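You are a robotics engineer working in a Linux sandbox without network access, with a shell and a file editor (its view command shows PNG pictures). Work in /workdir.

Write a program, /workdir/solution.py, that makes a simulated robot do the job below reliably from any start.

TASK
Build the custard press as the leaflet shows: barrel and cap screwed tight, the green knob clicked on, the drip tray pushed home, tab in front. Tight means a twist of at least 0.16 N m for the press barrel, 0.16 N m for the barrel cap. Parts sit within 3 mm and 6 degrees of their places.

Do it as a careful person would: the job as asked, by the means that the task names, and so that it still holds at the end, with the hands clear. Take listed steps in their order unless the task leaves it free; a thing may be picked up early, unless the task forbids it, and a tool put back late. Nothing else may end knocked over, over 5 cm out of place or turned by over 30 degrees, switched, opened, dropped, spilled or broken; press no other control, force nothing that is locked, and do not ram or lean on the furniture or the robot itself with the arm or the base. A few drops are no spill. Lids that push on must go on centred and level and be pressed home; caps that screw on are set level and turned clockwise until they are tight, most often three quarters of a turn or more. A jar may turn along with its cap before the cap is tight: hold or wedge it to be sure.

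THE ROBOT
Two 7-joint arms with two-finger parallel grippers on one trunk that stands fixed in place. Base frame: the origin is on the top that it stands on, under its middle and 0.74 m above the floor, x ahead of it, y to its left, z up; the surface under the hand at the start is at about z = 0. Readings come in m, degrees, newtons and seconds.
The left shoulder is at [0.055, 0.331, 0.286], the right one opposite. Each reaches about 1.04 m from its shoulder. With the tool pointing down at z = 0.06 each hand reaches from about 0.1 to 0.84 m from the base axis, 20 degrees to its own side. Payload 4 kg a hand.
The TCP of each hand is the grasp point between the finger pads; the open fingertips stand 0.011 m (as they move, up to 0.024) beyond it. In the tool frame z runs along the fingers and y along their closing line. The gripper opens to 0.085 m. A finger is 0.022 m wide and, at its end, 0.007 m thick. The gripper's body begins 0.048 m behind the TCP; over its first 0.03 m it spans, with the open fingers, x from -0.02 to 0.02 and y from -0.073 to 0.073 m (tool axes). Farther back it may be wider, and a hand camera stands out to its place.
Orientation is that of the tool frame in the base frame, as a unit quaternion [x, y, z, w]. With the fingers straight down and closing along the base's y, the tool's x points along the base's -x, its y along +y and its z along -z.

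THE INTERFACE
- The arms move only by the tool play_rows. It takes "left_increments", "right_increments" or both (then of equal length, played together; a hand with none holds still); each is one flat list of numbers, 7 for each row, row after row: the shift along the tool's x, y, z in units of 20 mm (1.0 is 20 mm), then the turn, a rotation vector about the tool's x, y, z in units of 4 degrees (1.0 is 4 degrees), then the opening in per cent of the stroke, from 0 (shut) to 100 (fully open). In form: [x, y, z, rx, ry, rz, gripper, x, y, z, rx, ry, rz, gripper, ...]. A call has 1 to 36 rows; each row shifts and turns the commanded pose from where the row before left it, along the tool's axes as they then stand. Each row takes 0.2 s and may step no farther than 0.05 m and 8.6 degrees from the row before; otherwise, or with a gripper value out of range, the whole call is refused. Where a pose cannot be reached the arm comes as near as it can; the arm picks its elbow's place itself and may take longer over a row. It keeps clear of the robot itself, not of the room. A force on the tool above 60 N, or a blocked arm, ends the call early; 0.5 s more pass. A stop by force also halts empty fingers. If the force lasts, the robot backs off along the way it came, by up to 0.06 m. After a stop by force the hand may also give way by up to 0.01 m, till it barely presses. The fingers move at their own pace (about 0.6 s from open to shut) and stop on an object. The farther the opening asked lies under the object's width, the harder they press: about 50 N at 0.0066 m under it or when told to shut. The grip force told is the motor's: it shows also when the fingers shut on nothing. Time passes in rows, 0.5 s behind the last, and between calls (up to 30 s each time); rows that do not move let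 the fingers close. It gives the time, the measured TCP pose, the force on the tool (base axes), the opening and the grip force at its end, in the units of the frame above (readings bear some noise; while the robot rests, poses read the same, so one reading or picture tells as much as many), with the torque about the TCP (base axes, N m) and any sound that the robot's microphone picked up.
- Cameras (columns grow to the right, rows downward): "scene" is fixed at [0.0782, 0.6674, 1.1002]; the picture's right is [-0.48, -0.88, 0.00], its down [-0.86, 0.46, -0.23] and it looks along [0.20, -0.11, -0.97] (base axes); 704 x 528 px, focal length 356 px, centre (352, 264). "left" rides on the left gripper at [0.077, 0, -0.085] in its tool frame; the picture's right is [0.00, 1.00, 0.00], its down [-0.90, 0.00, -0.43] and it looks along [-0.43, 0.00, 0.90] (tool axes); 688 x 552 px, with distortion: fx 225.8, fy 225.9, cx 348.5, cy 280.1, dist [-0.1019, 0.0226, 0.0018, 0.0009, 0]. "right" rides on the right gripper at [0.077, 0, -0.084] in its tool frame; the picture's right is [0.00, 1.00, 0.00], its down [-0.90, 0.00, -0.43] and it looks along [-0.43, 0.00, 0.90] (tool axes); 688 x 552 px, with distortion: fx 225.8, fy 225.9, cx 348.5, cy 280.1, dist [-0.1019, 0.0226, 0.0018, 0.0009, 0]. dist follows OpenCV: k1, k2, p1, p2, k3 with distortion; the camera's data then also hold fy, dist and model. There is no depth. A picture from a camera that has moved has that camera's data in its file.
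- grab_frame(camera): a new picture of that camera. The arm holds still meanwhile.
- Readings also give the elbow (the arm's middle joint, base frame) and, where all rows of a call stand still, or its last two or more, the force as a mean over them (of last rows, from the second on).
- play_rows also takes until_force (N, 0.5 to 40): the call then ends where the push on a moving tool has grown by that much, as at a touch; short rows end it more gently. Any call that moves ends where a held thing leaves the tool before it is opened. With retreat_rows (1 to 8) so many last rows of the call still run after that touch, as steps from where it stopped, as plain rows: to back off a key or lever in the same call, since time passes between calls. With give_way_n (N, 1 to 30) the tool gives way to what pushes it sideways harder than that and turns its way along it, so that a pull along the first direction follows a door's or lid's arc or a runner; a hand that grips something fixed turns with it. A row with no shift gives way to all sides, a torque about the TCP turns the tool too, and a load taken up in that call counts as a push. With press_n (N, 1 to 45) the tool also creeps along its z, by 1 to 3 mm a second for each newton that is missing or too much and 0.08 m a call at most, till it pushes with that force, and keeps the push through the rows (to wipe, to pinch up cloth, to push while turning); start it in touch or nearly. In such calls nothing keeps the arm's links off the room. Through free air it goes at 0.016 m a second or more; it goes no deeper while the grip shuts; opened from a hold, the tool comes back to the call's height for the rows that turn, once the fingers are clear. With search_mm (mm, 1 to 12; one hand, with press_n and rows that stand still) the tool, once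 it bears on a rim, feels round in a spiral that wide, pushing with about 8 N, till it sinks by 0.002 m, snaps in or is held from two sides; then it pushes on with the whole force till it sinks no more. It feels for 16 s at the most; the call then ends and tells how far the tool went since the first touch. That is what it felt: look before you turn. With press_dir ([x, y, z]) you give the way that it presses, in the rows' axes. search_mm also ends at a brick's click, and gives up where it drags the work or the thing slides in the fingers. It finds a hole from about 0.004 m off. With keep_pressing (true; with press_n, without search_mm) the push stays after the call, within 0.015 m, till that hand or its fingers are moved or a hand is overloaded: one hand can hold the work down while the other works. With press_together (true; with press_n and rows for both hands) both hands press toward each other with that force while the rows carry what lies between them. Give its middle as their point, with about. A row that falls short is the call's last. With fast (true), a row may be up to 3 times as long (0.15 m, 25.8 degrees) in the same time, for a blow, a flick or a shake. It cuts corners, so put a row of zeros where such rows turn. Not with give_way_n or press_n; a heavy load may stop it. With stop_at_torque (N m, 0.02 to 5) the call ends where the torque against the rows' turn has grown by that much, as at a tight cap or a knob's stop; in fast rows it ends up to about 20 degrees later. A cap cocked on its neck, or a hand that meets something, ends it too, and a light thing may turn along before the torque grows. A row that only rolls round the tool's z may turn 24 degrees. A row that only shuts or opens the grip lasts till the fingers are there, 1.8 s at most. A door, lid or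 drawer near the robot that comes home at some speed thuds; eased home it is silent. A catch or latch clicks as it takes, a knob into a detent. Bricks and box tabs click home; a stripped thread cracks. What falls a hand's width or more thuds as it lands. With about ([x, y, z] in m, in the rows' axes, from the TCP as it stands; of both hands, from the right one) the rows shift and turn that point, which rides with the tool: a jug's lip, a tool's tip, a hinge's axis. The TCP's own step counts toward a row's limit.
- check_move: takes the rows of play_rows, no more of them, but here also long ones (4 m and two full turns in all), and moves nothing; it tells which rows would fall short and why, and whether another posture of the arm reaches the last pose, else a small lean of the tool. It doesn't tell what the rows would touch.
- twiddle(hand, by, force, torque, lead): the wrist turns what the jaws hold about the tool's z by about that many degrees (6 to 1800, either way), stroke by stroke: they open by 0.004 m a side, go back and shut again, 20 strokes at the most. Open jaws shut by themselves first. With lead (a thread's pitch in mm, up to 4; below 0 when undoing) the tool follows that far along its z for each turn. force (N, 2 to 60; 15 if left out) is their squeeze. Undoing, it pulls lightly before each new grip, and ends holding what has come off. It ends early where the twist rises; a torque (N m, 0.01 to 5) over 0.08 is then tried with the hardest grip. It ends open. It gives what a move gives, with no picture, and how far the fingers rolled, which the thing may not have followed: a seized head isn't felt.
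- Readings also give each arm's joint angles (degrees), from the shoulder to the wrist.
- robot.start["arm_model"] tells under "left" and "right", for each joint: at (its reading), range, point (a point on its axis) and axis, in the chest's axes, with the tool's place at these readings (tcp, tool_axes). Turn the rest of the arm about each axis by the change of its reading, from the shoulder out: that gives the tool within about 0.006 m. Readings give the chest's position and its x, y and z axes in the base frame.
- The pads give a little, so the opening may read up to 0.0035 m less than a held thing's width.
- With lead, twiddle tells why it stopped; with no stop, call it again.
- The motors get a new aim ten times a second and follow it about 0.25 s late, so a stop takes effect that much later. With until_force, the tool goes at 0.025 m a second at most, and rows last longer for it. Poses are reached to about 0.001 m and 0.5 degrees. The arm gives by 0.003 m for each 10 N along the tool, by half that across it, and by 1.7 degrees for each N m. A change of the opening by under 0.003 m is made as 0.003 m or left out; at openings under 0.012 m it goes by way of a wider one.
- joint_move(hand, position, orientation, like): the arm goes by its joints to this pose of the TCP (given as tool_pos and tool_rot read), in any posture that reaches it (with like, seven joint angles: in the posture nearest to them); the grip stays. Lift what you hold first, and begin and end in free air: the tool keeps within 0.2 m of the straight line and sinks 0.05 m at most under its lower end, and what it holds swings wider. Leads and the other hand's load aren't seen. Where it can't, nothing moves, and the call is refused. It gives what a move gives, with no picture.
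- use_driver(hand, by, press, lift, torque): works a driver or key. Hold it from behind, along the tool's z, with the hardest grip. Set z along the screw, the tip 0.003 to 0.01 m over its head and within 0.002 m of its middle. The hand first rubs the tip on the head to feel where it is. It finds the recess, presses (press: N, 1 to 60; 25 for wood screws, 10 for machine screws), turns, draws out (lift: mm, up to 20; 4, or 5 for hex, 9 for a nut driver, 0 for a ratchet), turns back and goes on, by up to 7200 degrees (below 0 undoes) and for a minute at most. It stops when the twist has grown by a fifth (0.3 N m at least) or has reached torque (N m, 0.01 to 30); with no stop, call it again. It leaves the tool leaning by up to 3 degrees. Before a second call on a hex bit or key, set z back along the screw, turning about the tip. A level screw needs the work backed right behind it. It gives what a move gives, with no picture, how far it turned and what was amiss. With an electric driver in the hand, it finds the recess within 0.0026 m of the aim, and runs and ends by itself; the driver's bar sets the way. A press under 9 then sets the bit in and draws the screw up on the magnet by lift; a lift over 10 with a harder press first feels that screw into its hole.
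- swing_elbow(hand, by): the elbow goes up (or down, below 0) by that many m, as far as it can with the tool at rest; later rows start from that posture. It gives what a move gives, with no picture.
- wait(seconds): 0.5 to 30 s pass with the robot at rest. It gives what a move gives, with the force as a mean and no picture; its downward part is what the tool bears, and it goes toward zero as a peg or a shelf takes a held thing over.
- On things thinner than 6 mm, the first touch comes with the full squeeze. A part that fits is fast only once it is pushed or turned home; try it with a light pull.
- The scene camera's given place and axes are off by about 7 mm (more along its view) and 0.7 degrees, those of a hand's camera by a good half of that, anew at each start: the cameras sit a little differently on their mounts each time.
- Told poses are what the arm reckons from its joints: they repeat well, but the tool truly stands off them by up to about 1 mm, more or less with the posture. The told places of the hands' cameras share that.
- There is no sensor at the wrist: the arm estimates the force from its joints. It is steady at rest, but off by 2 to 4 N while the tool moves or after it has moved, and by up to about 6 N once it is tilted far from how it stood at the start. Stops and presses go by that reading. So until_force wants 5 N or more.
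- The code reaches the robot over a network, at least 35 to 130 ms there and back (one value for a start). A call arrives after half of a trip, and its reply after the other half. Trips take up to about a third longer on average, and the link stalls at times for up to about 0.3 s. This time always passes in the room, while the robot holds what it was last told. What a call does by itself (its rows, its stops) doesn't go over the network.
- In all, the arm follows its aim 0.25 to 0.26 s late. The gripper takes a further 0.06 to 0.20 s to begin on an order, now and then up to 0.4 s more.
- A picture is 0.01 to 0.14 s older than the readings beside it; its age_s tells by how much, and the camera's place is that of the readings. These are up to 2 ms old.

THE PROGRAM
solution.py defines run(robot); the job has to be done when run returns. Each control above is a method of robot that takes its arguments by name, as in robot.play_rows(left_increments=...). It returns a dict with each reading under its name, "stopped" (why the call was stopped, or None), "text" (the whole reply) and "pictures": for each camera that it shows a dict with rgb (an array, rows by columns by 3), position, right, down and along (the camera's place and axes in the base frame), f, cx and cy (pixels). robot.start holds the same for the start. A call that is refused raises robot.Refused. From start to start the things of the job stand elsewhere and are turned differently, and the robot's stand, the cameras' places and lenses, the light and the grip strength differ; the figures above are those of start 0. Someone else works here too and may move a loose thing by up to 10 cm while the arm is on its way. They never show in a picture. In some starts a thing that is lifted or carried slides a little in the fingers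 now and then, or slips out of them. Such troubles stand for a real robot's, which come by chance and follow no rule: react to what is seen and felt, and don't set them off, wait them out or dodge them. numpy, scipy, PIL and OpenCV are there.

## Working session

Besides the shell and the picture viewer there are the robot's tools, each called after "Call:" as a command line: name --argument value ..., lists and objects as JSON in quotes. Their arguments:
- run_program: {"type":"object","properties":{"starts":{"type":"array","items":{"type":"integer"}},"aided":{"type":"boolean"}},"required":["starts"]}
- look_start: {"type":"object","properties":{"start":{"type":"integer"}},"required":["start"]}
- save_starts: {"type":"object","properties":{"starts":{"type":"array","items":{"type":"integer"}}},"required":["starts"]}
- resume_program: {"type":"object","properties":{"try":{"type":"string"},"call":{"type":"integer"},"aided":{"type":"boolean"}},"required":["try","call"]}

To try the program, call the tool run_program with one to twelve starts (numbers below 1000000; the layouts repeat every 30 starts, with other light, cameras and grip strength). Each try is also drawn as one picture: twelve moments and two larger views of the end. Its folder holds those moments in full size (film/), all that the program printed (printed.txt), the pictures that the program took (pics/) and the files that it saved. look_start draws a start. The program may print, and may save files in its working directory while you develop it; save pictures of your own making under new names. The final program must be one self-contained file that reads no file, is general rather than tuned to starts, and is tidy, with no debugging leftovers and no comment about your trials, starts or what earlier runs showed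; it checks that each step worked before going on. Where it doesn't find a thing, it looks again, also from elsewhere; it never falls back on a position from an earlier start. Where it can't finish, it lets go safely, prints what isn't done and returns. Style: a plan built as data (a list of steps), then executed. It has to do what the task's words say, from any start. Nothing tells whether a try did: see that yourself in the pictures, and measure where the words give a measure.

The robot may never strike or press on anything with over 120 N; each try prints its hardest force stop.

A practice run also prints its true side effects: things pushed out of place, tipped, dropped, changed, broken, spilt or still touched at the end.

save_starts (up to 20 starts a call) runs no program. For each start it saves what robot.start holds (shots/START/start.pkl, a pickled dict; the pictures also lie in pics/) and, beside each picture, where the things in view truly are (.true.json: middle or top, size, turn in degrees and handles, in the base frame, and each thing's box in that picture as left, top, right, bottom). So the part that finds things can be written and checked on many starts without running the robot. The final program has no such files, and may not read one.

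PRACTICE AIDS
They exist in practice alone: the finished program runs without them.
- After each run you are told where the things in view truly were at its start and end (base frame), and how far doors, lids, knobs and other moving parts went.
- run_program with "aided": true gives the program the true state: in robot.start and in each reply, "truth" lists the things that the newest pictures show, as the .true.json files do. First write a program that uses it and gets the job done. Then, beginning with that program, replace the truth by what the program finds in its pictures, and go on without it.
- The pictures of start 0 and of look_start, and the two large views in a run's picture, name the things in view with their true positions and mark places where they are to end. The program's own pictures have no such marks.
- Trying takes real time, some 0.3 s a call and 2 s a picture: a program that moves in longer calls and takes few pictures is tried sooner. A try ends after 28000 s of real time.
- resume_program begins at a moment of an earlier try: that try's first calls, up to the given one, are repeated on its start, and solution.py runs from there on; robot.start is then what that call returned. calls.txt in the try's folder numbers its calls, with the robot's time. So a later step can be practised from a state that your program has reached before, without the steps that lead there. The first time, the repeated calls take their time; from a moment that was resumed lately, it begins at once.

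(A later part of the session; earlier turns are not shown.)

```bash
cd /workdir && ls && cat b.sh build.sh && wc -l src/*.py
```

```text
__pycache__
b.sh
build.sh
dev
joints.txt
lg.sh
log.txt
pics
runs
shots
solution.py
src
start0
sum.sh
truth.py
v
views.pkl
#!/bin/bash
cd /workdir; ./build.sh src/[1-8]0*.py dev/trace.py
#!/bin/bash
# usage: build.sh files... -> solution.py
out=/workdir/solution.py; : > $out
for f in "$@"; do cat $f >> $out; printf '\n\n' >> $out; done
python - <<'P'
s=open('/workdir/solution.py').read().rstrip()+'\n'
open('/workdir/solution.py','w').write(s); compile(s,'solution.py','exec')
P
   78 src/10_geometry.py
  115 src/20_shape.py
  100 src/30_parts.py
  413 src/40_vision.py
  179 src/50_arm.py
  186 src/60_planner.py
  610 src/70_worker.py
   54 src/80_plan.py
 1735 total
```

```bash
cd /workdir && cat src/80_plan.py && cat src/30_parts.py
```

```text
# ----------------------------------------------------------------------------
# The plan, in the leaflet's order
# ----------------------------------------------------------------------------

# Points are those of a part's underside, in mm in the stand's frame: from the neck's axis on the
# table, x toward the spare hole and y toward the back. A fourth value rolls the part about y.
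# A part is lined up by sight at the first two points of its way and feels down the last stretch.
# Below the height "inside" it is in its guide, and "finish" brings it to its seat.
# "Steepest" is the most that the hand may lean at that.
# A part that is found within "catch" (mm, degrees) of its guide only needs finishing.
Step = namedtuple("Step", "text part way inside seat finish steepest catch",
                  defaults=(Assembler.press_in, 25, (2.5, 5)))


def down(x, entry, end):
    return [(x, 0, entry + 30), (x, 0, entry + 5), (x, 0, end)]


# The tray goes down between the rails with one side first, and is laid against that rail.
TRAY_WAY = [(0, -92, 66), (0, -80, 36), (2.5, -74, 34, -7), (2.5, -74, 17.5, -7), (-1.2, -74, 17.5, -7),
            (-1.2, -74, 12)]
PLAN = [
    Step("drip tray pushed home", TRAY, TRAY_WAY, 16, (0, -5, 11.5), Assembler.push_home, 45, (3.5, 4.5)),
    Step("steel nozzle in the neck", STEEL_NOZZLE, down(0, 74, 51), 59, (0, 0, 49), steepest=65),
    Step("blue nozzle in the spare hole", BLUE_NOZZLE, down(86, 66, 43), 51, (86, 0, 41), steepest=65),
    Step("seal ring on the nozzle", RING, down(0, 85, 85.7), 91.5, (0, 0, 82), Assembler.centre_ring, 35, (10, 25)),
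    Step("barrel screwed tight", BARREL, down(0, 88, 70.5), 76.5, (0, 0, 66.5), Assembler.screw_tight, catch=(5, 5)),
    Step("piston in the barrel", PISTON, down(0, 161.5, 85.5), 157, (0, 0, 88)),
    Step("cap screwed tight", CAP, down(0, 208, 155), 161, (0, 0, 152), Assembler.screw_tight, catch=(5, 5)),
    Step("collar on the rod", COLLAR, down(0, 212, 167.5), 208, (0, 0, 170)),
    Step("knob clicked on", KNOB, down(0, 212, 197), 203, (0, 0, 198), Assembler.click_on, catch=(5, 5)),
]
ATTEMPTS = 6


def persist(worker, action, *arguments):
    """Try an action till it works, clearing up after each failure; tells whether it did."""
    for _ in range(ATTEMPTS):
        try:
            action(*arguments)
            return True
        except (Trouble, worker.link.robot.Refused) as trouble:
            print(f"Trouble: {trouble}.")
            worker.recover()
    return False


def run(robot):
    worker, done = Assembler(robot), []
    if persist(worker, worker.park_other_arm) and persist(worker, worker.take_stock):
        done = list(itertools.takewhile(lambda step: persist(worker, worker.assemble, step), PLAN))
    persist(worker, worker.withdraw)
    left = [step.text for step in PLAN[len(done):]]
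    print("Not done: " + "; ".join(left) + "." if left else "The custard press is built.")
# ----------------------------------------------------------------------------
# The things of the job. Sizes in this section are in mm.
# ----------------------------------------------------------------------------

class Part:
    """A kind of thing: its shape and colour, the tilts it can rest at and where it is held.

    A pinch is a point (x, y, z), the yaw of the hand there, the width between the pads
    and how far the fingertips should reach past the point. Paint is some points that show its colour.
    """

    def __init__(self, name, shape, colour, pinches=(), tilts=(0,), paint=()):
        self.name, self.shape, self.colour, self.pinches, self.tilts = name, shape, colour, pinches, tilts
        self.round = not len(shape.boxes)
        self.paint = np.multiply(paint, MM) if paint else np.random.default_rng(0).permutation(shape.skin)[:80]

    def resting(self, tilt):
        """The pose on the table at this tilt, with the part's middle over the origin."""
        pose = turn(Y, tilt) @ frame(-self.shape.middle * [not self.round, not self.round, 1])
        return shift(z=-carry(pose, self.shape.skin)[:, 2].min()) @ pose


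def nozzle(name, colour):
    return Part(name, Shape(
        outline=[(6, 0), (8, 0), (14, 12), (14, 25), (23.5, 25), (23.5, 33), (15, 33), (15, 36), (11, 36), (11, 12)],
        circles=rings((23.5, 33), (23.5, 25), (15, 36), (11, 36), (8, 0)),
        flanks=[((8, 0), (14, 12)), ((14, 12), (14, 25)), ((23.5, 25), (23.5, 33))]),
        colour, pinches=[(0, 0, 31, 0, 47, 6)], tilts=(0, 58, 180))


STEEL_NOZZLE, BLUE_NOZZLE = nozzle("steel nozzle", "grey"), nozzle("blue nozzle", "blue")

STAND = Part("stand", Shape(
    outline=[(15.5, 60), (22.9, 60), (22.9, 74), (15.5, 74)],
    boxes=[((-61.8, 74.8), (-99.7, 49.7), (0, 11.5)), ((-54, 116), (-36, 36), (58.5, 66)),
           ((-52, -42), (-30, 30), (10, 59)), ((42, 52), (-30, 30), (10, 59)),
           ((-45.5, -40.6), (-61, 30), (10, 18)), ((40.6, 45.5), (-61, 30), (10, 18)),
           ((-39, 39), (36, 41), (10, 20))],
    bores=[(0, 0, 15.5, 30), (86, 0, 14.6, 30)],
    circles=[*rings((22.9, 74), (15.5, 74)), (86, 0, 14.6, 66)],
    lines=[*rim(-61.8, 74.8, -99.7, 49.7, (0, 11.5), 4), *rim(-54, 116, -36, 36, (58.5, 66), 4)]), "cream")

TRAY = Part("drip tray", Shape(
    boxes=[((-38.3, 38.3), (-40.6, 40.6), (0, 1.8)), ((-15.4, 15.4), (-43.8, -41), (0, 35.8)),
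           ((-38.3, -36.5), (-40.6, 40.6), (0, 14)), ((36.5, 38.3), (-40.6, 40.6), (0, 14)),
           ((-38.3, 38.3), (-40.6, -38.8), (0, 14)), ((-38.3, 38.3), (38.8, 40.6), (0, 14))],
    lines=[*rim(-38.3, 38.3, -40.6, 40.6, [14], 5), *rim(-37.1, 37.1, -39.4, 39.4, [1.8], 4),
           *rim(-15.4, 15.4, -43.8, -41, [35.8]), *[((x, -40.6, 15), (x, -40.6, 35)) for x in (-15.4, 15.4)]]),
    "grey", pinches=[(0, -42.5, 30, yaw, 31 if yaw % 180 else 4, 9) for yaw in (90, 0, 270, 180)])
TAB_FACE = shift(0, -43.8 * MM, 20 * MM)

RING = Part("seal ring", Shape(
    outline=[(16, 0), (23.4, 0), (23.4, 6), (16, 6)],
    circles=rings((23.4, 6), (23.4, 0), (16, 6), (16, 0))), "red", pinches=[(0, 0, 3, 0, 41.5, 6)])

BARREL = Part("barrel", Shape(
    outline=[(25.5, 0), (29.8, 0), (29.8, 28), (23.4, 28), (23.4, 86), (24, 86), (24, 95), (21.2, 95), (21.2, 21),
             (25.5, 21)],
    circles=rings((29.8, 0), (25.5, 0), (29.8, 28), (24, 95), (21.2, 95)),
    flanks=[((29.8, 0), (29.8, 28)), ((23.4, 28), (23.4, 86))]),
    "grey", pinches=[(0, 0, 72, 0, 48, 12), (0, 0, 16, 0, 60, 8)], tilts=(0, 95, 180))

PISTON = Part("piston", Shape(
    outline=[(0, 0), (20.3, 0), (20.3, 13.2), (5, 13.2), (5, 124), (0, 124)],
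    circles=rings((20.3, 0), (20.3, 13.2), (5, 124)), flanks=[((20.3, 0), (20.3, 13.2)), ((5, 15), (5, 124))]),
    "grey", pinches=[(0, 0, 108, 0, 10, 12), (0, 0, 55, 0, 10, 8)], tilts=(0, 98),
    paint=[*(r * toward(a) + 9 * Z for r in (11, 19) for a in range(0, 360, 30)), *(z * Z for z in (40, 80, 122))])

CAP = Part("barrel cap", Shape(
    outline=[(25.5, 0), (29.3, 0), (29.3, 17.8), (6.1, 17.8), (6.1, 13), (25.5, 13)],
    circles=rings((29.3, 0), (25.5, 0), (29.3, 17.8), (6.1, 17.8), (6.1, 13)), flanks=[((29.3, 0), (29.3, 17.8))]),
    "black", pinches=[(0, 0, 14, 0, 59, 9)], tilts=(0, 90, 180))

COLLAR = Part("collar", Shape(
    outline=[(5.6, 0), (11.8, 0), (11.8, 20), (5.6, 20)],
    circles=rings((11.8, 0), (11.8, 20), (5.6, 20), (5.6, 0)), flanks=[((11.8, 0), (11.8, 20))]),
    "orange", pinches=[(0, 0, 14, 0, 24, 8)], tilts=(0, 90))

KNOB = Part("knob", Shape(
    outline=[(5.2, 0), (11.6, 0), (11.6, 15), (21, 18.5), (21, 28), (16, 32), (0, 32), (0, 14), (5.2, 14)],
    circles=rings((11.6, 0), (5.2, 0), (21, 18.5), (21, 28)), flanks=[((11.6, 0), (11.6, 15)), ((21, 18.5), (21, 28))]),
    "green", pinches=[(0, 0, 25, 0, 42, 7)], tilts=(0, 64, 180))

HOLDER = Part("ring holder", Shape(
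    outline=[(0, 30), (19.5, 30), (19.5, 43), (14, 43), (14, 46), (0, 46)],
    boxes=[((-100, 100), (-30, 30), (0, 35.2))],
    circles=[(x, 0, 15.6, 35.2) for x in (-68, 68)], lines=rim(-100, 100, -30, 30, [35.2], 3)), "wood")

LEAFLET = Part("leaflet", Shape(
    boxes=[((-211, 211), (-94, 110), (0, 268))], cuts=[((0, -94, 0), (0, -100, 53))],
    lines=[((-205, -94, 0), (205, -94, 0)), *[((x, -94, 0), (x, -41, 100)) for x in (-211, 211)]]),
    "paper", paint=[(x, -94 + 0.53 * z, z) for x in range(-200, 201, 25) for z in (8, 32, 64)])
LEAFLET_FRONT = MM * np.array([(x, -104, 0) for x in range(-200, 201, 25)]
                              + [(x, y, 0) for x in (-221, 221) for y in (-90, -75, -60, -45)])

ARM_BASE = Shape(outline=[(0, 0), (47, 0), (47, 280), (0, 280)])
OTHER_ARM = Shape(outline=[(0, 0), (90, 0), (90, 700), (0, 700)])
POLE = Shape(outline=[(0, 0), (45, 0), (45, 800), (0, 800)])
POLE_FOOT = Shape(outline=[(0, 0), (62, 0), (62, 30), (45, 110), (0, 110)])
WALL = Shape(boxes=[((-900, 900), (130, 400), (0, 900))])
```

```bash
cd /workdir && cat src/70_worker.py
```

```text
# ----------------------------------------------------------------------------
# The worker: the left arm with its camera, and what it knows of the table
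# ----------------------------------------------------------------------------

# Arm poses (see Arm.polar) from which the camera takes in all that the arm can reach.
SURVEY = ([(bearing, 0.22, 0.31, 0, 0, -12) for bearing in (90, 58, 26, -6, -38, -70)]
          + [(bearing, 0.3, 0.31, -90, 0, 0) for bearing in (-35, 5, 45, 85)])
TABLE_AREA = (-0.1, -0.4), (0.82, 1.08)
RIGHT_ARM_PARKING = [(bearing, 0.19, 0.36, 90, 0, 0) for bearing in (50, 150)]

SURE, FAIR = 0.5, 0.33
RING_GRIP = 0.0408
RING_SQUASH = np.diag([1, 0.86, 1, 1])


class Trouble(Exception):
    """Something did not go as it should; the step is worth another attempt."""


def apart(part, a, b):
    """How far two poses of a part are from each other: the distance, and the angle that matters."""
    turned = angle(a[:3, 2], b[:3, 2]) if part.round else norm(rotation_between(a, b))
    return norm(carry(a, part.shape.middle) - carry(b, part.shape.middle)), turned


def unless_askew(part, sighting, askew):
    """The sighting, unless a tilted one fits clearly better and lies clearly elsewhere."""
    if askew.quality <= sighting.quality + 0.15:
        return sighting
    if sighting.quality < FAIR:
        return askew
    distance, turned = apart(part, sighting.pose, askew.pose)
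    return askew if distance > 3 * MM or turned > 4 else sighting


class Worker:
    """Moves, looks and keeps track of the things."""

    def __init__(self, robot):
        self.link = Link(robot)
        self.arm = Arm(self.link, "left")
        self.poses, self.seated, self.lost, self.guides = {}, {}, {}, {}
        self.planner = Planner(self.arm, self.poses)
        self.mount, self.table = None, np.array([139.0, 161.0, 142.0])
        self.load = self.traced = self.first_held = self.origin = None
        self.trail, self.bumped = [], False

    # Moving

    def move(self, path, **options):
        there = self.arm.follow(path, **options)
        if not there and not self.link.readings["stopped"] and norm((self.arm.aim - path[-1])[:3, 3]) < 0.03:
            there = self.arm.follow(path[-1:], step=0.005)
        if not there:
            raise Trouble(self.link.readings["stopped"] or "the arm fell short")

    def go(self, goal):
        """Travel to a tool pose; an empty hand passes above all that may stand in its way."""
        far = norm(goal[:3, 3] - self.arm.aim[:3, 3]) > 0.05
        opening = max(self.arm.opening, self.arm.width)
        self.move(self.planner.route(self.arm.aim, goal, opening, self.load, 0.17 if far and not self.load else 0))
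        if self.arm.raise_elbow():
            self.move([goal], step=0.005)
        if not self.load and self.planner.clearance(goal, opening) > 0.035:
            self.arm.untwist()

    def feel(self, goal, step=0.002, force=6):
        """Move till the tool is at the goal or touches something; tells whether the way was free."""
        self.arm.follow([goal], step=step, until_force=force)
        self.mind_load()
        return not self.link.readings["stopped"]

    def mind_load(self):
        if "left the tool" in (self.link.readings["stopped"] or ""):
            raise Trouble("the part slipped out of the fingers")

    def settle(self, goal):
        """Take out what error a move has left."""
        for _ in range(3):
            error = inv(self.arm.pose) @ goal
            if norm(error[:3, 3]) > 0.25 * MM or norm(rotation_between(np.eye(4), error)) > 0.15:
                self.move([self.arm.aim @ error], step=0.005)

    def park_other_arm(self):
        other = Arm(self.link, "right")
        other.opening = 0.0
        for values in RIGHT_ARM_PARKING:
            raised = shift(z=0.36 - other.aim[2, 3]) @ other.aim
            if not other.follow(other.swing(raised, other.unpolar(values))):
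                raise Trouble("the right arm did not get out of the way")

    # Looking

    def look(self):
        picture = self.link.call("grab_frame", camera="left")["pictures"]["left"]
        if self.mount is None:
            self.mount = inv(self.arm.pose) @ camera_pose(picture)
        if (colour := table_colour(picture["rgb"])) is not None:
            self.table = colour
        return View(picture, self.arm.pose, self.arm.width, self.table, self.mount)

    def survey(self):
        views = []
        for values in SURVEY:
            self.go(self.arm.unpolar(values))
            views.append(self.look())
        return views

    def observe(self, point, part, count=2, distance=0.22):
        """Pictures of the part that is thought to be at this point, from different sides."""
        if not self.load:
            self.arm.opening = STROKE
        tools, costs, eyes = self.planner.viewpoints(point, distance, max(self.arm.opening, self.arm.width), self.load, [part])
        if not len(tools):
            raise Trouble(f"there is no place to see the {part.name} from")
        views = []
        for _ in range(count):
            chosen = np.argmin(costs + 0.4 * norm(tools[:, :3, 0] - self.arm.aim[:3, 0], axis=1)
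                               + norm(tools[:, :3, 3] - self.arm.aim[:3, 3], axis=1))
            self.go(tools[chosen])
            views.append(self.look())
            costs = costs + 3 * np.exp(-(norm(eyes - eyes[chosen], axis=1) / 0.11) ** 2)
            costs = costs + 0.3 * (count > 2) * (1 + tools[:, :3, 0] @ tools[chosen, :3, 0]) ** 2
        return views

    def solids(self, *skip):
        """All that may hide or bear a part."""
        solids = self.planner.solids(*skip) + [(ARM_BASE, frame(self.arm.shoulder * [1, side, 0])) for side in (1, -1)]
        if self.load and self.load[0] not in skip:
            solids.append((self.load[0].shape, self.arm.pose @ self.load[1]))
        return solids + [(POLE_FOOT, np.eye(4))]

    def note(self, part, pose):
        self.poses[part] = pose
        if part is STAND:
            self.poses.update({other: pose @ seat for other, seat in self.seated.items()})

    def riders(self, part):
        """The part, with what moves along with it."""
        return [part, *self.seated] if part is STAND else [part, RING] if part is HOLDER else [part]

    def in_sight(self, part, view):
        """The share of the part that the view should show."""
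        return view.open_to(carry(self.poses[part], part.paint), self.solids(*self.riders(part))).mean()

    def confirm(self, part, views, deadband=0.0):
        """Whether the part is where it was, within a centimetre; its pose is brought up to date."""
        pose, solids = self.poses[part], self.solids(part)
        sighting = fit(part, pose, views, solids)
        if sighting.quality < SURE:
            sighting = best([sighting, fit_near(part, [pose], views, solids)])
        if sighting.quality < SURE and part is STAND:
            deadband = 0.004
        if sighting.quality >= FAIR and apart(part, pose, sighting.pose)[0] >= deadband:
            self.note(part, sighting.pose)
        return sighting.quality >= FAIR

    def sightings(self, part, field):
        """Sightings of a part on the table or, failing that, on top of something; the best first."""
        solids, found = self.solids(*self.riders(part)), []
        for heights in ([0.043, 0] if part is RING else [0], [0.013, 0.035, 0.066] if part.pinches else []):
            if best(found).quality < FAIR + 0.05:
                for height, tilt in itertools.product(heights, part.tilts):
                    for sighting in field.search(part, shift(z=height) @ part.resting(tilt), solids):
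                        doubt = 0.5 if height and overlaps(part, sighting.pose, solids) else 0.05 * bool(tilt or height)
                        found.append(sighting._replace(quality=sighting.quality * (1 - doubt)))
        return sorted(found, key=lambda sighting: -sighting.quality)

    def locate(self, part, views, point, hints=()):
        """Search the pictures for the part, round the point and at the hinted poses; tells whether it is there."""
        sighting, solids = best(self.sightings(part, Field(views, point[:2] - 0.18, point[:2] + 0.18))), self.solids(part)
        if part is TRAY and sighting.quality:
            sighting = best([sighting, fit(part, sighting.pose @ turn(Z, 180), views, solids)])
        if part.pinches:
            askew = [fit(part, pose, views, solids, **FREELY) for pose in hints]
            if sighting.quality:
                askew += [fit(part, sighting.pose, views, solids, **FREELY),
                          fit_near(part, leaning(part, sighting.pose), views, solids, **FREELY)]
            level = [fit(part, pose, views, solids, LEVEL) for pose in hints]
            sighting = unless_askew(part, best([sighting, *level]), best(askew))
        elif part in self.poses:
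            sighting = best([sighting, fit(part, self.poses[part], views, solids)])
        if sighting.quality >= FAIR:
            self.note(part, sighting.pose)
        return sighting.quality >= FAIR

    def review(self, views, point, *skip):
        """Follow the things round the point that have been moved since they were last seen."""
        for part in list(self.poses):
            points = carry(self.poses[part], part.paint)
            if part in (*skip, *self.seated, LEAFLET) or norm((points - point)[:, :2], axis=1).min() > 0.15:
                continue
            clear = [view for view in views if self.in_sight(part, view) > 0.8]
            if clear and not self.confirm(part, clear, deadband=0.004):
                self.locate(part, views, points.mean(0))

    def refresh(self):
        """Survey the table anew and follow all that has moved; gives the survey."""
        field = Field(self.survey(), *TABLE_AREA)
        for part in [part for part in self.poses if part not in (*self.seated, LEAFLET)]:
            views = field.best_views(part, self.poses[part], self.solids(*self.riders(part)))
            if views and not self.confirm(part, views, deadband=0.004):
                if (sighting := best(self.sightings(part, field))).quality >= FAIR + 0.1:
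                    self.note(part, sighting.pose)
        return field

    def suspects(self, part, sightings):
        """The points within reach where the sightings suggest that the part is."""
        points = [carry(sighting.pose, part.shape.middle) for sighting in sightings if sighting.quality > 0.12]
        own, other = (self.arm.shoulder[:2] * [1, side] for side in (1, -1))
        return [point for point in points if norm(point[:2] - own) < 0.7 and norm(point[:2] - other) > 0.2][:5]

    def leads(self, part, first):
        """Points where the part may be: those at hand, then those that a new survey suggests."""
        yield from first
        if not self.load:
            field = self.refresh()
            if self.begun(part):
                yield carry(self.begun(part)[-1], part.shape.middle)
            yield from self.suspects(part, self.sightings(part, field))

    def begun(self, part):
        """If the fitting of this part has begun: the poses along its guide, up to its seat."""
        return [self.poses[STAND] @ frame(point) for point in self.guides.get(part, ())]

    def find(self, part, points=None, hints=()):
        """Look at the part from close by, wherever it now is."""
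        if points is None:
            points = [carry(self.poses[part], part.shape.middle) if part in self.poses else self.lost[part]]
        for point in self.leads(part, points):
            views = self.observe(point, part, distance=0.3 if part is STAND else 0.22)
            self.review(views, point, part)
            if self.locate(part, views, point, [*hints, *self.begun(part)[::-7]]):
                return
        raise Trouble(f"the {part.name} is nowhere in sight")

    def take_stock(self):
        """Survey the table, fit the camera's mount on the stand, and find everything."""
        self.poses.clear()
        self.planner.clutter = None
        views = self.survey()
        field = Field(views, *TABLE_AREA)
        stand = best(fit(STAND, sighting.pose, views, reaches=(6, 4, 3, 2, 1.5), mount_play=MOUNT_PLAY)
                     for sighting in field.search(STAND, STAND.resting(0), self.solids(), count=3))
        if stand.quality < FAIR:
            raise Trouble("the stand is nowhere in sight")
        field = self.calibrate(stand, views)
        for part in (LEAFLET, HOLDER):
            seen = [sighting.pose for sighting in self.sightings(part, field) if sighting.quality >= FAIR]
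            if seen:
                self.note(part, min(seen, key=lambda pose: norm(pose[:3, 3] - stand.pose[:3, 3])))
        self.planner.clutter = Clutter(field, self.solids())
        close = self.observe(carry(stand.pose, STAND.shape.middle), STAND, count=4)
        self.locate(STAND, close, stand.pose[:3, 3])
        if fit(STAND, self.poses[STAND], close, mount_play=MOUNT_PLAY).quality < SURE:
            raise Trouble("the stand is not where it was")
        moved = apart(STAND, stand.pose, self.poses[STAND])[0] > 0.004
        field = self.calibrate(fit(STAND, self.poses[STAND], close + views * (not moved), mount_play=MOUNT_PLAY), views)
        for part in (RING, BLUE_NOZZLE, KNOB, CAP, COLLAR, TRAY, BARREL, PISTON, STEEL_NOZZLE):
            sightings = self.sightings(part, field)
            if best(sightings).quality >= SURE:
                self.note(part, sightings[0].pose)
            else:
                self.find(part, self.suspects(part, sightings))
        self.planner.clutter = Clutter(field, self.solids())

    def calibrate(self, stand, views):
        """Adopt a sighting of the stand with its camera mount; gives the survey as it then looks."""
        self.mount = stand.mount
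        self.note(STAND, stand.pose)
        for view in views:
            view.correct(self.mount)
        return Field(views, *TABLE_AREA)


class Assembler(Worker):
    """Picks parts up and fits them."""

    # Holding

    def grasp(self, part, transfer):
        """Come down round the part, looking on the way, and close the fingers on it."""
        hold = inv(self.poses[part]) @ transfer.pick
        self.arm.opening = transfer.grip.opening
        self.go(transfer.pick @ shift(z=-HOVER))
        view = self.look()
        if not self.confirm(part, [view]):
            raise Trouble(f"the {part.name} is no longer where it was")
        self.review([view], transfer.pick[:3, 3], part)
        pick = self.poses[part] @ hold
        if not np.isfinite(self.planner.rate(pick[None], self.arm.opening, part)[0]):
            self.planner.failed.append(pick)
            raise Trouble(f"there is no room to take the {part.name} this way")
        self.move([pick @ shift(z=-HOVER)], step=0.005)
        if not self.feel(pick, step=0.005, force=9):
            self.planner.failed.append(pick)
            raise Trouble(f"the hand met something on its way to the {part.name}")
< truncated lines 298-310 >
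...aced.shape = Tracing(part.shape, pose, view, squash)
        if part.colour in ("grey", "black"):
            self.traced.colour = "any"
        self.first_held = inv(view.tool) @ pose
        self.load, self.origin = (part, self.first_held), self.poses.pop(part)

    def pick(self, part, transfer):
        self.grasp(part, transfer)
        self.lift()
        self.inspect(self.look())

    def lift(self):
        """Lift the load a little. The tray is first drawn out from under the stand's deck."""
        (part, held), stand, path = self.load, self.poses[STAND], [shift(z=0.007) @ self.arm.aim]
        x, y, z = carry(inv(stand) @ self.arm.aim @ held, part.shape.skin).T
        under = (abs(x) < 0.045) & (abs(y) < 0.045) & (z < 0.04)
        if part is TRAY and under.any():
            path.append(frame(-(y[under].max() + 0.048) * stand[:3, 1]) @ path[0])
        self.move([*path, shift(z=0.023) @ path[-1]], step=0.005)

    def inspect(self, view):
        """See how the load now sits in the fingers."""
        part, held = self.load
        sighting = follow_in_hand(self.traced, [self.first_held, held], view, self.planner.solids())
        if sighting.quality < 0.25 or self.arm.width < 0.002:
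            raise Trouble(f"the {part.name} is not as it was in the fingers")
        self.load = part, inv(view.tool) @ sighting.pose

    def holding(self):
        """Whether the load is still between the fingers."""
        part, held = self.load
        if part is RING:
            return painted(RING, self.arm.pose @ held, [self.look()], []) > 0.4
        return self.arm.width > 0.002

    def tool_for(self, pose):
        """The tool pose that puts the load at this pose."""
        return pose @ inv(self.load[1])

    def release(self):
        if self.load:
            part, held = self.load
            self.load, self.trail, self.poses[part] = None, [], self.arm.pose @ held
            self.arm.set_opening(min(STROKE, self.arm.width + 0.013))
            self.move([self.arm.aim @ shift(z=-HOVER)], step=0.012)

    def set_down(self, poses):
        """Put the load on the table, at the handiest of these poses."""
        part, held = self.load
        cost, target = self.planner.placing(part, inv(held), self.arm.width, on_table(poses))
        if not np.isfinite(cost):
            raise Trouble(f"there is no place to put the {part.name} down")
        self.go(self.tool_for(shift(z=HOVER) @ target))
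        with contextlib.suppress(Trouble):
            self.inspect(self.look())
        self.move([self.tool_for(shift(z=HOVER) @ target)], step=0.005)
        if self.feel(self.tool_for(shift(z=0.004) @ target), step=0.003):
            self.feel(self.tool_for(shift(z=0 if part is RING else -0.003) @ target), step=0.001)
        self.release()
        self.poses[part] = target

    # Fitting. A step's points are in the stand's frame.

    def place(self, point):
        return self.poses[STAND] @ frame(np.multiply(point[:3], MM)) @ turn(Y, sum(point[3:]))

    def goal(self, step):
        *way, end = map(self.place, step.way)
        return Goal([end], [pose @ inv(end) for pose in (*way, between(way[-1], end, 0.5))], step.steepest)

    def fetch(self, step):
        """Take the part in a grip that it can be fitted with, by way of a free spot if need be."""
        for _ in range(4):
            direct = self.planner.transfer(step.part, self.poses[step.part], self.goal(step))
            stopover = None if direct and (direct.cost < 9 or step.part is RING) else self.planner.stopover(step.part, self.goal(step))
            if direct and not (stopover and stopover.cost + 3 < direct.cost):
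                return self.pick(step.part, direct)
            if not stopover:
                break
            self.pick(step.part, stopover)
            self.set_down([stopover.target])
            self.find(step.part, hints=[stopover.target])
        raise Trouble(f"there is no way to take the {step.part.name}")

    def aligned(self, point, spin, within):
        """Look whether the load is where it should be at this point over the stand, both as they now are."""
        view = self.look()
        self.inspect(view)
        if self.in_sight(STAND, view) > 0.15 and not self.confirm(STAND, [view]):
            self.back_out()
            self.find(STAND)
            return False
        distance, turned = apart(self.load[0], view.tool @ self.load[1], self.place(point) @ spin)
        return distance < within and turned < 4

    def advance(self, points, spin):
        """Carry the load through these points over the stand, and remember the way back."""
        path = [self.tool_for(self.place(point) @ spin) for point in points]
        self.trail += path[:1]
        self.move(path, step=0.008)
        self.trail += path[1:]

    def back_out(self):
        """Go straight up to the last point that the load has passed, and back along its way."""
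        trail, self.trail = self.trail, []
        if trail:
            self.move([shift(z=max(0, trail[-1][2, 3] - self.arm.aim[2, 3])) @ self.arm.aim], step=0.005)
            self.move(trail[::-1], step=0.008)

    def line_up(self, step):
        """Bring the load along its way till just before the end; gives its turn about its own axis."""
        for _ in range(4):
            part, held = self.load
            cost, target = self.planner.placing(part, inv(held), self.arm.width, self.goal(step))
            if not np.isfinite(cost):
                raise Trouble(f"the {part.name} cannot be fitted in this grip")
            spin = inv(self.place(step.way[-1])) @ target
            self.go(self.tool_for(self.place(step.way[0]) @ spin))
            if self.aligned(step.way[0], spin, 0.012):
                self.advance(step.way[:2], spin)
                if self.aligned(step.way[1], spin, 0.005):
                    self.advance(step.way[1:2], spin)
                    self.settle(self.trail[-1])
                    if len(step.way) > 3:
                        self.advance(step.way[2:-1], spin)
                    return spin
                self.back_out()
        raise Trouble(f"the {step.part.name} does not come to lie in line")

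    def height(self):
        """How high the load's underside is, in mm."""
        return (self.arm.pose @ self.load[1])[2, 3] / MM

    def insert(self, step):
        """Lower the load into its guide. If it bears on a rim, feel round for the way in."""
        spin, end = self.line_up(step), step.way[-1]
        corners = np.array([(*end[:2], step.inside), end, step.seat]) * MM
        self.guides[step.part] = np.vstack([np.linspace(a, b, int(norm(b - a) / MM) + 2)
                                            for a, b in zip(corners, corners[1:])])
        self.feel(self.tool_for(self.place(end) @ spin))
        for force in () if step.part in (TRAY, RING) else (8, 25):
            if self.height() > step.inside:
                self.arm.press(force, 5, search_mm=4)
                self.mind_load()
                self.feel(shift(z=min(0, end[2] - self.height()) * MM) @ self.arm.aim)
        if self.height() > step.inside:
            raise Trouble(f"the {step.part.name} does not go in")

    def press_in(self, step):
        """Let the part go at its seat; one that sits tight is pressed there first."""
        if not self.load:
            return self.press_from_above(step)
        for force in (18, 26, 34, 34):
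            if self.height() > step.seat[2] + 3.5:
                self.arm.press(force, 15)
                self.mind_load()
        self.release()

    def press_from_above(self, step):
        """Press the part down with the fingertips on its top."""
        radii, heights = step.part.shape.outline.T
        opening = 2.4 * radii[heights == heights.max()].min()
        top = shift(z=self.poses[step.part][2, 3] + heights.max()) @ self.place((*step.seat[:2], 0))
        tools = np.array([top @ pointing_down((0, 0, fingertip(opening)), yaw) for yaw in range(0, 360, 30)])
        tool = tools[self.planner.rate(shift(z=2 * MM) @ tools, opening, step.part).argmin()]
        self.arm.opening = opening
        self.go(shift(z=0.05) @ tool)
        self.feel(shift(z=-0.004) @ tool)
        self.arm.press(45, 25)
        self.move([shift(z=HOVER) @ self.arm.aim], step=0.012)

    def centre_ring(self, step):
        """Pinch the ring and the nozzle's flange together from two sides, so that it drops round the boss."""
        self.release()
        tools = np.array([self.place(step.seat) @ pointing_down((0, 0, fingertip(0.047) - 0.006), yaw)
                          for yaw in range(0, 360, 15)])
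        costs = np.minimum(self.planner.rate(tools, 0.07, RING), 100)
        first = np.argmin(costs + np.roll(costs, -6))
        for i in (first, (first + 6) % len(tools)):
            if costs[i] < 100:
                self.arm.opening = 0.07
                self.go(shift(z=0.03) @ tools[i])
                if self.feel(tools[i], step=0.004, force=9):
                    self.settle(tools[i])
                    self.arm.set_opening(0.0455)
                    self.arm.set_opening(0.06)
                self.move([shift(z=0.03) @ tools[i]], step=0.012)

    def push_home(self, step):
        """Slide the tray in as far as the hand has room, then push it the rest of the way with the shut fingers."""
        if self.load:
            tools = np.array([self.tool_for(self.place(point) @ shift(z=MM))
                              for point in np.linspace(step.way[-1], step.seat, 15)])
            free = np.isfinite(self.planner.rate(tools, self.arm.width + 0.02, TRAY, [])).cumprod().sum()
            self.feel(tools[max(free - 2, 0)], step=0.004, force=10)
            self.release()
        seat = self.place(step.seat)
        stroke = 0.01 - (inv(seat) @ self.poses[TRAY])[1, 3]
        push = self.planner.push(seat @ TAB_FACE, stroke)
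        if push is None:
            raise Trouble("there is no room to push the tray")

        def short_by(distance):
            return self.place(step.seat) @ shift(y=-distance) @ inv(seat) @ push

        self.arm.opening = 0.0
        self.go(shift(z=0.05) @ short_by(stroke))
        view = self.look()
        if self.in_sight(STAND, view) > 0.15 and not self.confirm(STAND, [view]):
            raise Trouble("the stand is not where it was")
        if self.feel(short_by(stroke), step=0.005, force=9) and self.feel(short_by(0.005), step=0.004):
            self.feel(short_by(-MM), step=0.001)
        clear = frame(-0.008 * seat[:3, 1]) @ self.arm.aim
        self.move([clear, clear @ shift(z=-HOVER)], step=0.01)

    def screw_tight(self, step):
        """Turn the part clockwise till the twist rises, and try it once more in a new grip."""
        if self.load and (angle(self.arm.pose[:3, 2], -Z) > 2 or norm(self.load[1][:2, 3]) > 0.002):
            self.release()
        if not self.load:
            pose = self.poses[step.part] = shift(z=self.poses[step.part][2, 3]) @ self.place((0, 0, 0))
            transfer = self.planner.transfer(step.part, pose, Goal([pose], FROM_ABOVE, 0))
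            if not transfer:
                raise Trouble(f"there is no room to turn the {step.part.name}")
            self.grasp(step.part, transfer)
        self.load, self.poses[step.part] = None, self.place(step.seat)
        stops = 0
        for _ in range(6):
            stopped = self.arm.twiddle(by=1200, force=30, torque=0.25, lead=2)
            stops = stops + 1 if "torque" in stopped else 0
            if stops == 2 or stopped and not stops:
                break
        self.move([self.arm.aim @ shift(z=-HOVER)], step=0.012)
        if stops < 2:
            raise Trouble(f"the {step.part.name} does not get tight")

    def click_on(self, step):
        """Press the knob till it is heard to snap: in the grip first, then from above with the shut fingers."""
        for force in (20, 34):
            if self.load and "snap" not in self.link.heard:
                self.arm.press(force, 10)
        self.release()
        if "snap" not in self.link.heard:
            self.press_from_above(step)
        if "snap" not in self.link.heard:
            raise Trouble("the knob did not click")

    def check(self, step):
        """See from two sides that the part sits in its place."""
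        part = step.part
        views = self.observe(carry(self.place(step.seat), np.multiply(part.pinches[0][:3], MM)), part, distance=0.2)
        if not self.confirm(STAND, views):
            self.find(STAND)
        seat, solids = self.place(step.seat), self.solids(part)
        sighting = unless_askew(part, fit(part, seat, views, solids, LEVEL), fit(part, seat, views, solids, **FREELY))
        sunk = np.clip(seat[2, 3] - sighting.pose[2, 3], 0, 2.5 * MM)
        distance, turned = apart(part, shift(z=-sunk) @ seat, sighting.pose)
        if sighting.quality < FAIR or distance > 2.5 * MM or turned > 5:
            raise Trouble(f"the {part.name} is not in its place")
        self.seated[part], self.poses[part] = frame(np.multiply(step.seat, MM)), seat

    def assemble(self, step):
        """One attempt at a step, from whatever state an earlier attempt has left."""
        part = step.part
        self.seated.pop(part, None)
        if self.bumped:
            self.refresh()
            self.bumped = False
        self.find(part)
        distance, turned = min((apart(part, self.poses[part], pose) for pose in self.begun(part)), default=(1, 0))
        if distance > step.catch[0] * MM or turned > step.catch[1]:
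            self.link.heard = ""
            self.fetch(step)
            self.insert(step)
        step.finish(self, step)
        self.check(step)

    def recover(self):
        """After trouble: back off, and put down what is still held."""
        self.arm.aim, self.bumped = self.arm.pose, "limit" in (self.link.readings["stopped"] or "")
        if self.load:
            part = self.load[0]
            with contextlib.suppress(Trouble):
                if not self.trail and self.arm.aim[2, 3] < 0.1:
                    self.lift()
                self.back_out()
                if self.holding():
                    spots = [frame(spot) for spot in self.planner.free_spots(part, self.arm.aim[:3, 3])]
                    return self.set_down([self.origin] + spots * (part is not RING))
            self.load, self.lost[part] = None, self.arm.pose[:3, 3] * [1, 1, 0]
            self.poses.pop(part, None)
        self.arm.set_opening(min(STROKE, self.arm.width + 0.013))
        if self.arm.aim[2, 3] < 0.27:
            self.arm.follow([self.arm.aim @ shift(z=-HOVER)], step=0.012)

    def withdraw(self):
        """Leave with the hand open, high above the table and away from the press."""
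        self.arm.opening = STROKE
        poses = [self.arm.unpolar((bearing, 0.25, 0.38, 0, 0, 0)) for bearing in (-40, 85)]
        centre = self.poses.get(STAND, np.eye(4))[:3, 3]
        self.go(max(poses, key=lambda pose: norm(pose[:3, 3] - centre)))
```

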